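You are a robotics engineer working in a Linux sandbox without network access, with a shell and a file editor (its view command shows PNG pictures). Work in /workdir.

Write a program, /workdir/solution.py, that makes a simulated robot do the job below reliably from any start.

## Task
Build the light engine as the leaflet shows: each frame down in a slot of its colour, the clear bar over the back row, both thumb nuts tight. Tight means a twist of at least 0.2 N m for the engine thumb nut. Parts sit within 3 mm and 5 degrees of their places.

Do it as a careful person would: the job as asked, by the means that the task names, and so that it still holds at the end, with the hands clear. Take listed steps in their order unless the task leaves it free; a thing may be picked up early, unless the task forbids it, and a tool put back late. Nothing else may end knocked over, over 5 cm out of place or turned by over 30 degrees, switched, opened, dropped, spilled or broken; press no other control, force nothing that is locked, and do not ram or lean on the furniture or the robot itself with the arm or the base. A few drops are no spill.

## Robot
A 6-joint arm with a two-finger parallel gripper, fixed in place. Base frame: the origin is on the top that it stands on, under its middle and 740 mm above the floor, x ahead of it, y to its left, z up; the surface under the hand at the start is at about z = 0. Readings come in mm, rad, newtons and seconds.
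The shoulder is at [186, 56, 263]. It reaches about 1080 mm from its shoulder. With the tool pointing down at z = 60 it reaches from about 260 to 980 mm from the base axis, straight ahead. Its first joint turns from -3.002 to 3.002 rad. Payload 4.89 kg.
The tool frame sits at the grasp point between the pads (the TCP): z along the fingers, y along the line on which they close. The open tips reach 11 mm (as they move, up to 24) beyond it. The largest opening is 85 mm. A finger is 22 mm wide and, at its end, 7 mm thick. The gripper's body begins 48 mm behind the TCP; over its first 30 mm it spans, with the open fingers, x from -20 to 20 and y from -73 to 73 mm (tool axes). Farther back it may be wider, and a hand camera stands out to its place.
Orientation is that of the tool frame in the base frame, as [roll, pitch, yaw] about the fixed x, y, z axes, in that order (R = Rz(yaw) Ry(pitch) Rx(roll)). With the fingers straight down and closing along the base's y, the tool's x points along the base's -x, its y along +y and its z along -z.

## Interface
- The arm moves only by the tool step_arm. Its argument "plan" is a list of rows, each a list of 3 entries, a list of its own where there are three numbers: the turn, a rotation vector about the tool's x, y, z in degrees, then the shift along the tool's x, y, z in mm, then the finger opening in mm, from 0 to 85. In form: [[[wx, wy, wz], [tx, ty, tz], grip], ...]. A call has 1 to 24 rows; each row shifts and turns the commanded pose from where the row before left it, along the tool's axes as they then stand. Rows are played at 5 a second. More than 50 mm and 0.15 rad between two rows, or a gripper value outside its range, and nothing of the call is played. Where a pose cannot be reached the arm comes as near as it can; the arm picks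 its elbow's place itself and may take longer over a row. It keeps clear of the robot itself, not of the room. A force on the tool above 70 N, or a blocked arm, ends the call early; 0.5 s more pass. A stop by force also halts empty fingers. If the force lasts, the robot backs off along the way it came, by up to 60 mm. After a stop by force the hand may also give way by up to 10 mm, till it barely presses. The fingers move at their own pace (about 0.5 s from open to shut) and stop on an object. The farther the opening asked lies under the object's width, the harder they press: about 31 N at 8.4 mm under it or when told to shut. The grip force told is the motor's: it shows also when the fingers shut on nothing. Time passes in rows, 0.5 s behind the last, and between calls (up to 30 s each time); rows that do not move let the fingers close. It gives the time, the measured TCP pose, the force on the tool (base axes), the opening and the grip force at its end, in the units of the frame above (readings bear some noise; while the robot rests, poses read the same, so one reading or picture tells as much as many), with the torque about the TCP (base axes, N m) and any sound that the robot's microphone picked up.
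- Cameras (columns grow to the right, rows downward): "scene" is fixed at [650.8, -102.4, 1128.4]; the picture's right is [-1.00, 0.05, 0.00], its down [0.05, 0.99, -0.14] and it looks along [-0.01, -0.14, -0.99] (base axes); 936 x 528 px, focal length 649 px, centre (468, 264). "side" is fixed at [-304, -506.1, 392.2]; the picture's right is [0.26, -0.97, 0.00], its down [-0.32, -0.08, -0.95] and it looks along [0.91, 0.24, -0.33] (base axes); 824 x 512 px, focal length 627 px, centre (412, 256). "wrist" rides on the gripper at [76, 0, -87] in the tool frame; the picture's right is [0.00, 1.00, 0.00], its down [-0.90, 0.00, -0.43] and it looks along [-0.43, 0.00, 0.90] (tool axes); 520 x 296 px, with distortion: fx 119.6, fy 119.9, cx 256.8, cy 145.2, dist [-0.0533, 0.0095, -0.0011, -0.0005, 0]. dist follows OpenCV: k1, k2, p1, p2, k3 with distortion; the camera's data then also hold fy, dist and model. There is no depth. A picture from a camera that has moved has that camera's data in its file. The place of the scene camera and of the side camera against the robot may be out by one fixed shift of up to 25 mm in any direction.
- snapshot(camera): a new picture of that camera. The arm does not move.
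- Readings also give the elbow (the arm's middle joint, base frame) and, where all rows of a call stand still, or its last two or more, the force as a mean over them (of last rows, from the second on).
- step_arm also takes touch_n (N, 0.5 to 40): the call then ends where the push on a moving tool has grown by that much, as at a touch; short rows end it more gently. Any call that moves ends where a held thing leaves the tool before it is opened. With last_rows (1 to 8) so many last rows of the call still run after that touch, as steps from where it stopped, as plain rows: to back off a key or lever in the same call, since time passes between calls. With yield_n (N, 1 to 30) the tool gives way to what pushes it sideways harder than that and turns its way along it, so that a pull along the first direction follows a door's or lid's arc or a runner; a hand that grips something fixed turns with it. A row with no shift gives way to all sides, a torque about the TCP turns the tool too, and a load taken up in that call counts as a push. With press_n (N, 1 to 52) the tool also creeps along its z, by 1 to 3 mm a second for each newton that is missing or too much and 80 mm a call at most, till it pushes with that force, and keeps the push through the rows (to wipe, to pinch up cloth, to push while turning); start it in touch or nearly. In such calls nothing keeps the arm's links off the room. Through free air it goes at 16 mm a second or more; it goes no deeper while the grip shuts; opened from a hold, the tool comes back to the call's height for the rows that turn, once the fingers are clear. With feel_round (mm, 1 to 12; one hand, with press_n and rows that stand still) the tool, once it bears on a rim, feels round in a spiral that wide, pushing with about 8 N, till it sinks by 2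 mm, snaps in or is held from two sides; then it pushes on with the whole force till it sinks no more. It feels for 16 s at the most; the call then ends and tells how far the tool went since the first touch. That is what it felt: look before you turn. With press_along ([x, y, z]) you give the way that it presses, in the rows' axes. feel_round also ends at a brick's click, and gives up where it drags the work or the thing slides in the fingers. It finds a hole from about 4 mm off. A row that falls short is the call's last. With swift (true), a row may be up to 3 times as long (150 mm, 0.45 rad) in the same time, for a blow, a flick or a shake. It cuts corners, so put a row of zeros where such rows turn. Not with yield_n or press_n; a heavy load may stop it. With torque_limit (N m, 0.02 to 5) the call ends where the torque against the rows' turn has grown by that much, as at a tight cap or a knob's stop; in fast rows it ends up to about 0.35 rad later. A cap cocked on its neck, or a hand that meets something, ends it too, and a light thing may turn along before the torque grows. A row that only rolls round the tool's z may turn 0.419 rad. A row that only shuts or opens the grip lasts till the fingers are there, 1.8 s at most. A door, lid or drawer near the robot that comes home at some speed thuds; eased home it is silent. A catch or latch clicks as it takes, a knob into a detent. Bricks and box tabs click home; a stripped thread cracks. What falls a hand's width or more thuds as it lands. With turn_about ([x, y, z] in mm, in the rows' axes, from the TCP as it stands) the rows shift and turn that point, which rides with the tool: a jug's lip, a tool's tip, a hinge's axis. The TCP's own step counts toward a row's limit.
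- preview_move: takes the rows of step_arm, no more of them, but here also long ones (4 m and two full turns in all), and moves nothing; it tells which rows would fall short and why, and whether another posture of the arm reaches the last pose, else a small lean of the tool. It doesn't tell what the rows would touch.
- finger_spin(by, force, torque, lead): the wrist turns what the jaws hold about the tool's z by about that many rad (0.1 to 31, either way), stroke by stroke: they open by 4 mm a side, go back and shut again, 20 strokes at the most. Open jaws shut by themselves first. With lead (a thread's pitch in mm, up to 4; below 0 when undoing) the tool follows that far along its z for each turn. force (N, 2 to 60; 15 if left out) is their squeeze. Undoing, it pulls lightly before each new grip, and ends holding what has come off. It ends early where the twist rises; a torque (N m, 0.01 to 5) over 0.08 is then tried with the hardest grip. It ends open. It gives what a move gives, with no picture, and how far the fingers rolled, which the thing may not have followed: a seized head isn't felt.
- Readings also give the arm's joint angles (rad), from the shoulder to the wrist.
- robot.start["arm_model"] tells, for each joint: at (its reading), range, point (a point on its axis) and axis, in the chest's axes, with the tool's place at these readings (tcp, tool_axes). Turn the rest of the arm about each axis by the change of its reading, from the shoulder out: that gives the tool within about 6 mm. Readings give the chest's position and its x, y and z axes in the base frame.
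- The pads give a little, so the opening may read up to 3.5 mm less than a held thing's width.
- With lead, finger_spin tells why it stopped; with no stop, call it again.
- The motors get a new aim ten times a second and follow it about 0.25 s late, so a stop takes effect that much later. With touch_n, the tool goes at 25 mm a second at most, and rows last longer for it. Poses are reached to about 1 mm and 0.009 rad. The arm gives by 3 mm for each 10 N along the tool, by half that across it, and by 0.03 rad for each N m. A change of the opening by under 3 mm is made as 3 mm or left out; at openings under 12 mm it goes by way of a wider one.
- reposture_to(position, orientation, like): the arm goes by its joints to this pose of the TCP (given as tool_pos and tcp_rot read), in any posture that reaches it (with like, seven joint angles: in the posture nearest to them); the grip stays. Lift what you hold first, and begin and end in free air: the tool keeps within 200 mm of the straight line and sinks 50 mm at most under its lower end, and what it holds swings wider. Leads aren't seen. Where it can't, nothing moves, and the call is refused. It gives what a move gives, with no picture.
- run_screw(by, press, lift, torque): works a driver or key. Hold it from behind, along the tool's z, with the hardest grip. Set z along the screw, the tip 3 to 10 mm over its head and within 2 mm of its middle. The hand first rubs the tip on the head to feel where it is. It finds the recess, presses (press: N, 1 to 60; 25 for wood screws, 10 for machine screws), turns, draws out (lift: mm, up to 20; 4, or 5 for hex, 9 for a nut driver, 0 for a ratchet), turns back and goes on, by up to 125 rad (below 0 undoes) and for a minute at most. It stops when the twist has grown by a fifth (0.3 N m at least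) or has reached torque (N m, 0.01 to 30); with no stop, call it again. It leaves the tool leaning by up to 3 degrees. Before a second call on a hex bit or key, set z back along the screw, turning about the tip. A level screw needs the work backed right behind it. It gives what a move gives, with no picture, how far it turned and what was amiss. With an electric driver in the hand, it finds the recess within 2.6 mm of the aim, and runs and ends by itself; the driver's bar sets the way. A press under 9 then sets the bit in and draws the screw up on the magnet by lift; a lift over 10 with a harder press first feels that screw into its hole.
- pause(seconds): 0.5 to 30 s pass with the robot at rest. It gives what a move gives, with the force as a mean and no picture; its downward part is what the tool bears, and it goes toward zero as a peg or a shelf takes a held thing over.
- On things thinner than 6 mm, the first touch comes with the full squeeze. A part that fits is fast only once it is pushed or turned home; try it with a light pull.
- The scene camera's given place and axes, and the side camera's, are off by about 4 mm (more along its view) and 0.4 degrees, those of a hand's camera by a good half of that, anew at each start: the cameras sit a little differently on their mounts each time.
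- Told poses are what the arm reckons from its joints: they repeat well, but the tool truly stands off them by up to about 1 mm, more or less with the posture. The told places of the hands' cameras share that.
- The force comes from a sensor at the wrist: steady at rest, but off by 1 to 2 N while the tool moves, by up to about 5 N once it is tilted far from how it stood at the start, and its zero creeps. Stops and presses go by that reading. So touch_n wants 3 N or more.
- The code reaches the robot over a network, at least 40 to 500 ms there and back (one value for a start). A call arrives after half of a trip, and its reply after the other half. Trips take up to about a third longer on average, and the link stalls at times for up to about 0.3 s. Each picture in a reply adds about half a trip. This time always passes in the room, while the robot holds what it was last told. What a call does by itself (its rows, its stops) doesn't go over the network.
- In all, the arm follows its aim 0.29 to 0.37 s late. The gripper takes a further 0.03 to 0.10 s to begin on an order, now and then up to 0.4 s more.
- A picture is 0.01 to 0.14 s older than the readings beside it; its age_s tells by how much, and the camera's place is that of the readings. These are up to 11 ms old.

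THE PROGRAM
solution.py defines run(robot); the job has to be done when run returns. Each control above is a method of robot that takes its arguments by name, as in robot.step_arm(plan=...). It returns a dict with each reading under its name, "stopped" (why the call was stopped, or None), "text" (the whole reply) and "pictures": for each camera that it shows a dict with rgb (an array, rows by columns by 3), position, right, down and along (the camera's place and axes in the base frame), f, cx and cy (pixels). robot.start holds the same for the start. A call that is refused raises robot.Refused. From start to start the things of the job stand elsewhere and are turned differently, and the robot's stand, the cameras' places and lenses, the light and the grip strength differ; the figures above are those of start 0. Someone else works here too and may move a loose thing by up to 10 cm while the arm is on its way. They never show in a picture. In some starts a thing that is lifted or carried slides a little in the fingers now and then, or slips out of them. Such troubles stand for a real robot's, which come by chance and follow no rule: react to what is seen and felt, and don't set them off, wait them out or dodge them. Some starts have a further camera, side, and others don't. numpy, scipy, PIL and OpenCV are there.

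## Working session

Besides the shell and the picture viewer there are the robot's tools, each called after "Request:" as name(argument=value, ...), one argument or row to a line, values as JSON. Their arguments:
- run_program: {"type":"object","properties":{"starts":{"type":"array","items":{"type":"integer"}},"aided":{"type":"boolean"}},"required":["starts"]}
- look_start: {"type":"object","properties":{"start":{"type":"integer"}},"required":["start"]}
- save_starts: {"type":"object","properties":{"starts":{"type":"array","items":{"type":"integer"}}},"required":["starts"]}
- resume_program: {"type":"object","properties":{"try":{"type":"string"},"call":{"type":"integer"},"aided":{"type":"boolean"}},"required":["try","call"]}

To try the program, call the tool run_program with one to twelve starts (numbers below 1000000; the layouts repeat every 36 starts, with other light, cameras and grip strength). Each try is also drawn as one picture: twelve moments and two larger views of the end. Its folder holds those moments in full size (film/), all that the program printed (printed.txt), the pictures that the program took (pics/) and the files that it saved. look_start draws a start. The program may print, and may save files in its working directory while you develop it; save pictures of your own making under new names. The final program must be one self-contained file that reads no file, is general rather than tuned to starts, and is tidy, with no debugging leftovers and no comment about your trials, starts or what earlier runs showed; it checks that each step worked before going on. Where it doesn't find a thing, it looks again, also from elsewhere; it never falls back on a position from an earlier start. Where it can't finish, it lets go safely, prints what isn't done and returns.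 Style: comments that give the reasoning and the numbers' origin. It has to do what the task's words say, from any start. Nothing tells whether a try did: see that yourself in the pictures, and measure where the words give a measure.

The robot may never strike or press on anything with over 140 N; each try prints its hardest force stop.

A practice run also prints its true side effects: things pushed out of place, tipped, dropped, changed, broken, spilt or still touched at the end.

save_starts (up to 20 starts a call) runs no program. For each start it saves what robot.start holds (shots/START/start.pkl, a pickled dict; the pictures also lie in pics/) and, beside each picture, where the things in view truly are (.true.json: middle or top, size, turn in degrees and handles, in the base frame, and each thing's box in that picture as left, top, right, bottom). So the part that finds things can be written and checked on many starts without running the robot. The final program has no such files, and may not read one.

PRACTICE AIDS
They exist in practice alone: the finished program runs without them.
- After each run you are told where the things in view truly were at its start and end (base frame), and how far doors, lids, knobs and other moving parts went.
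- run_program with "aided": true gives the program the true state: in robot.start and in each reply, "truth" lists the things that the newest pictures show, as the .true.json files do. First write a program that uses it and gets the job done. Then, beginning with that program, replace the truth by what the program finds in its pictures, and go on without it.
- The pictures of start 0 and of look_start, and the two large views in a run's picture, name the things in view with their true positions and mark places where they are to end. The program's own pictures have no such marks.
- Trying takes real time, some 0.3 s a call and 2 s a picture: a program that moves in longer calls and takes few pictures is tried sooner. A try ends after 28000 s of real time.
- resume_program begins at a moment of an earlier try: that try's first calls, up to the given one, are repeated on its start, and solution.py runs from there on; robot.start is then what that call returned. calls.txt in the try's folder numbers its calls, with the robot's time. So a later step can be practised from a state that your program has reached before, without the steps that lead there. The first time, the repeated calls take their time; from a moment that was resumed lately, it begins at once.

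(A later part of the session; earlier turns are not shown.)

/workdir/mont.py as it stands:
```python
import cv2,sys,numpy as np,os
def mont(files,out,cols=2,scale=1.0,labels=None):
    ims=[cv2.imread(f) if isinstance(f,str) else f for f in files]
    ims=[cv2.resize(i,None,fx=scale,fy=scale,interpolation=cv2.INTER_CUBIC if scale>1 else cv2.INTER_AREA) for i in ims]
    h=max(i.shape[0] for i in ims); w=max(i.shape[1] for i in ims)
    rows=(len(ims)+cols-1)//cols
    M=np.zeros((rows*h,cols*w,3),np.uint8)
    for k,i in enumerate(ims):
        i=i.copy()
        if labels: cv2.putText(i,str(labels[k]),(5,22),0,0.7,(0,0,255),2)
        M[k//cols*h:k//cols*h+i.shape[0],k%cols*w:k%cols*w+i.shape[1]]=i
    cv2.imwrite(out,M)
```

View /workdir/v/m0.png

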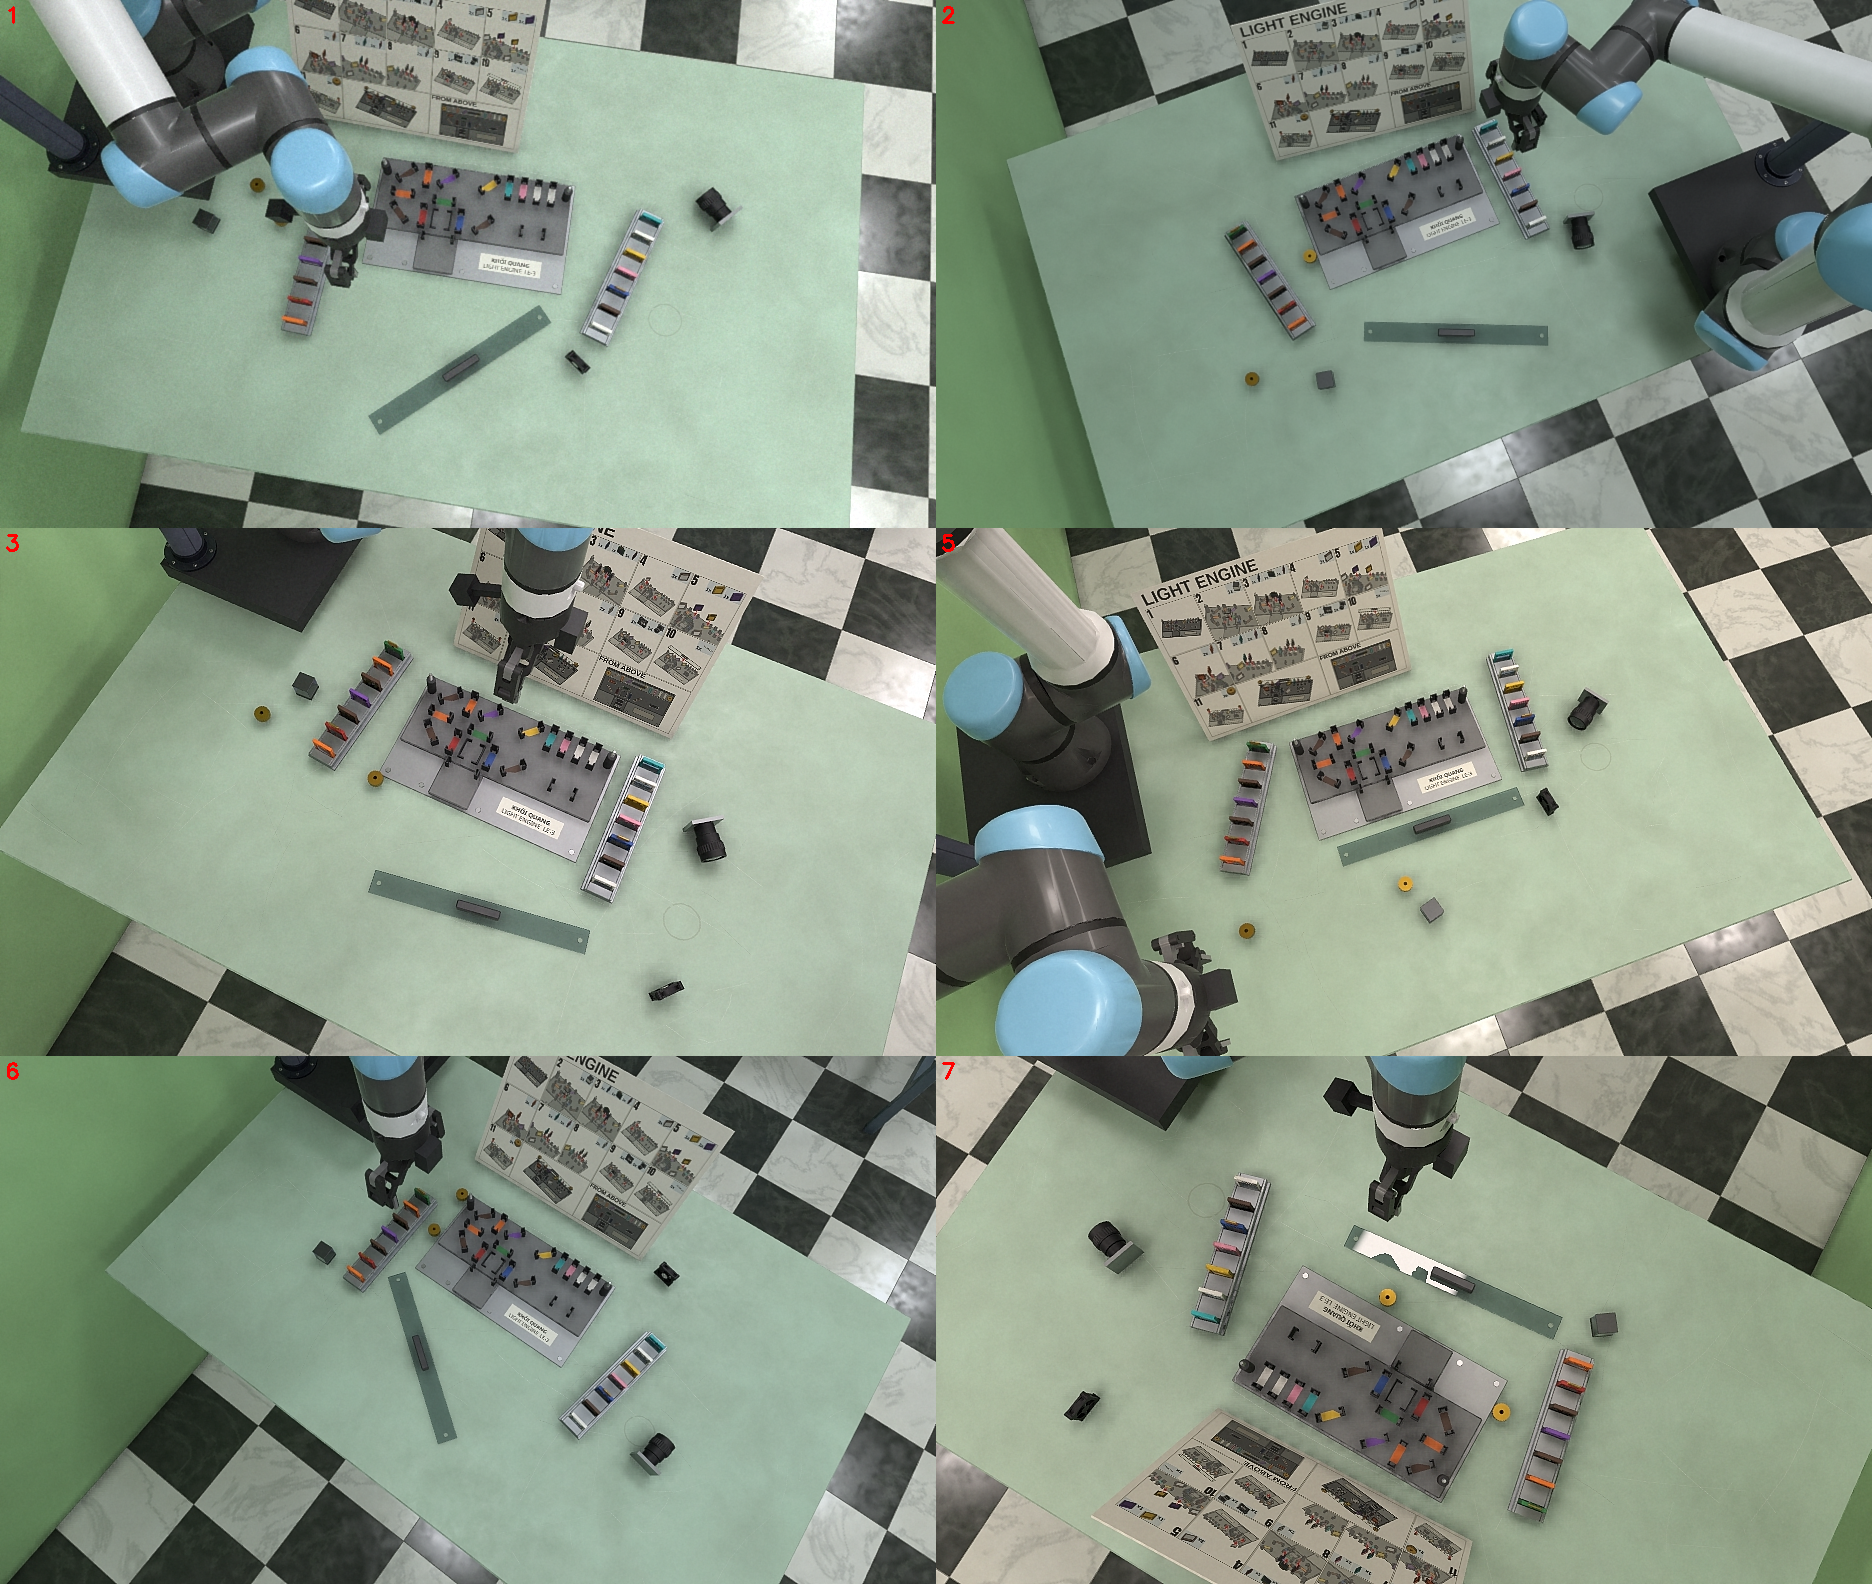

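View /workdir/v/m1.png

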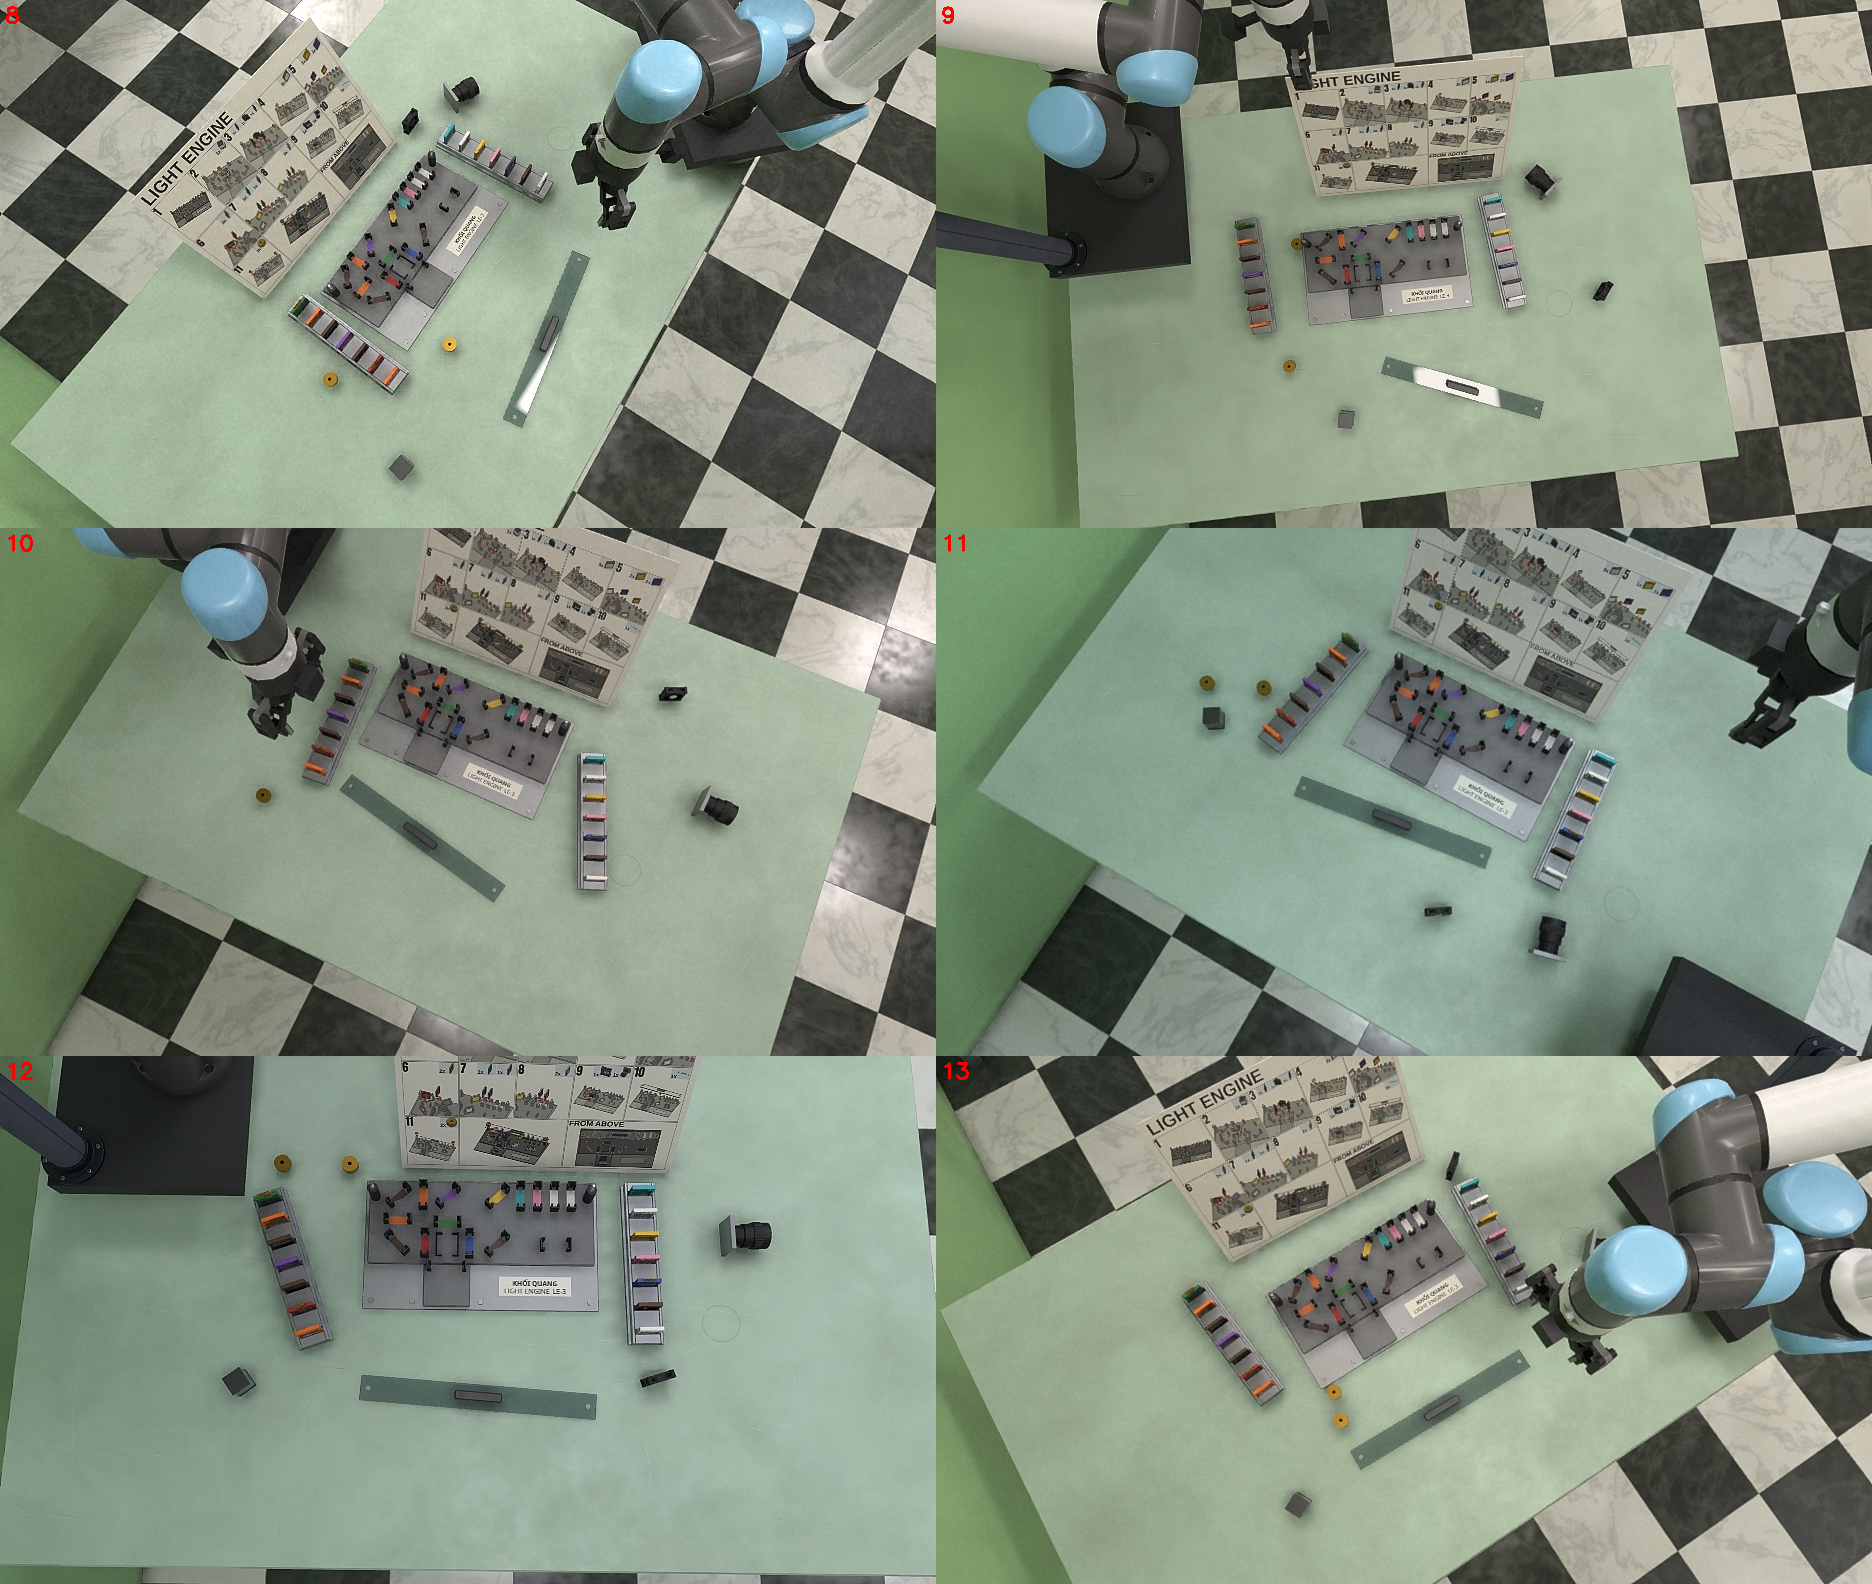

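View /workdir/v/m2.png

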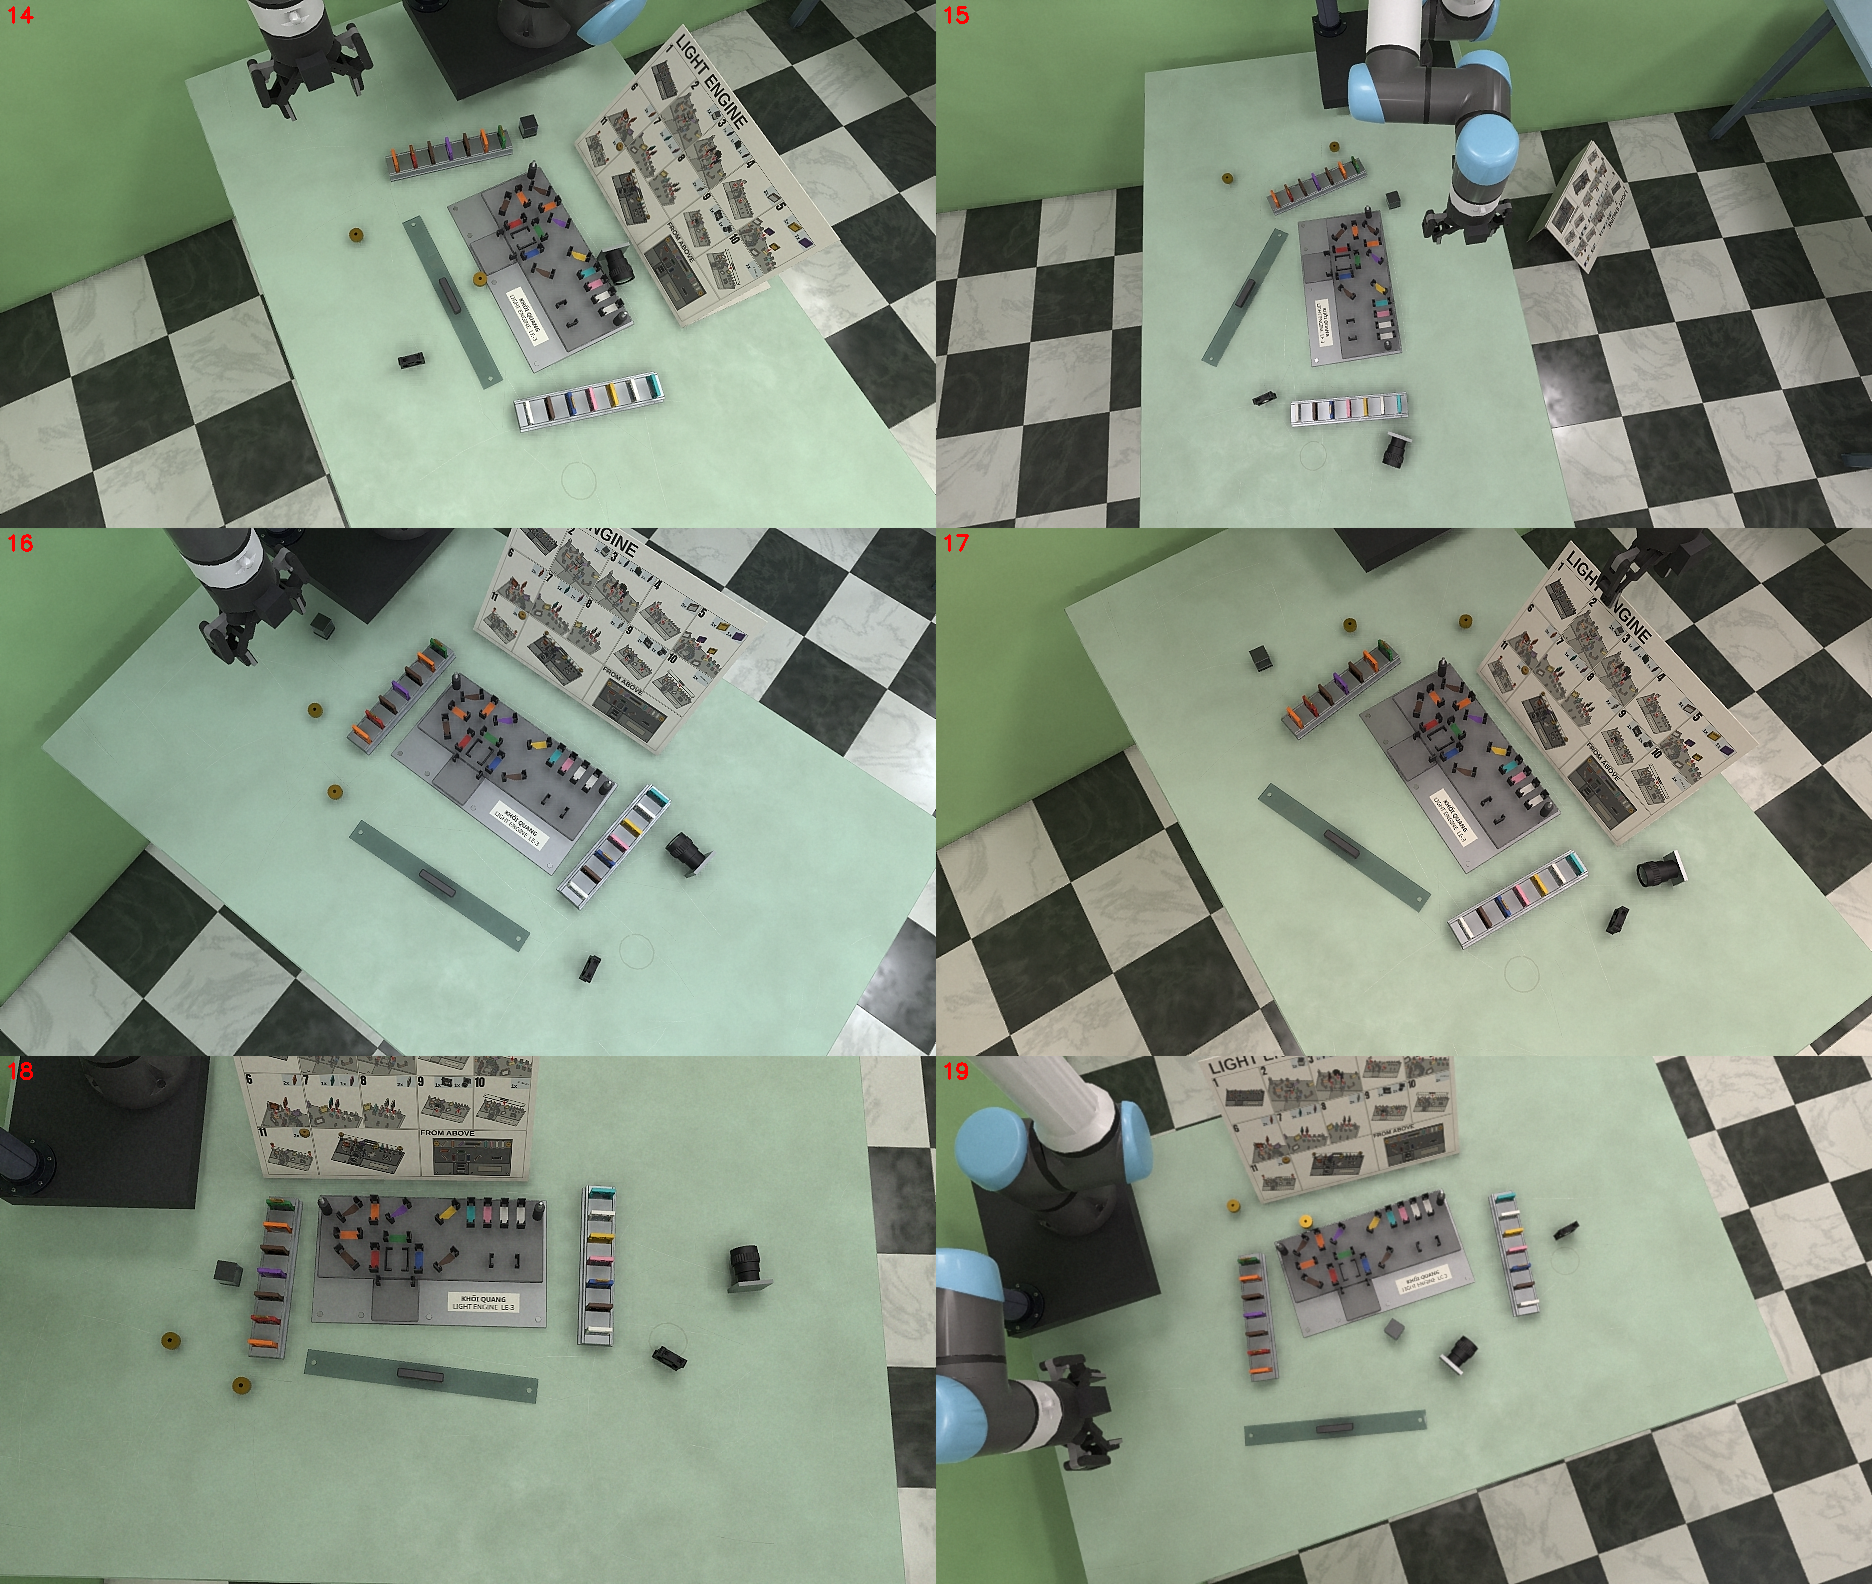

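```bash
cd /workdir; python3 -c "
from mont import *
for n,s in enumerate([[20,21,22,23,24,25],[26,27,28,29,30,31],[32,33,34,35,36,40]]):
    mont([f'shots/{i}/pics/000_scene.png' for i in s],f'v/m{n}.png',2,1.0,s)
"
```

```text
(no output)
```

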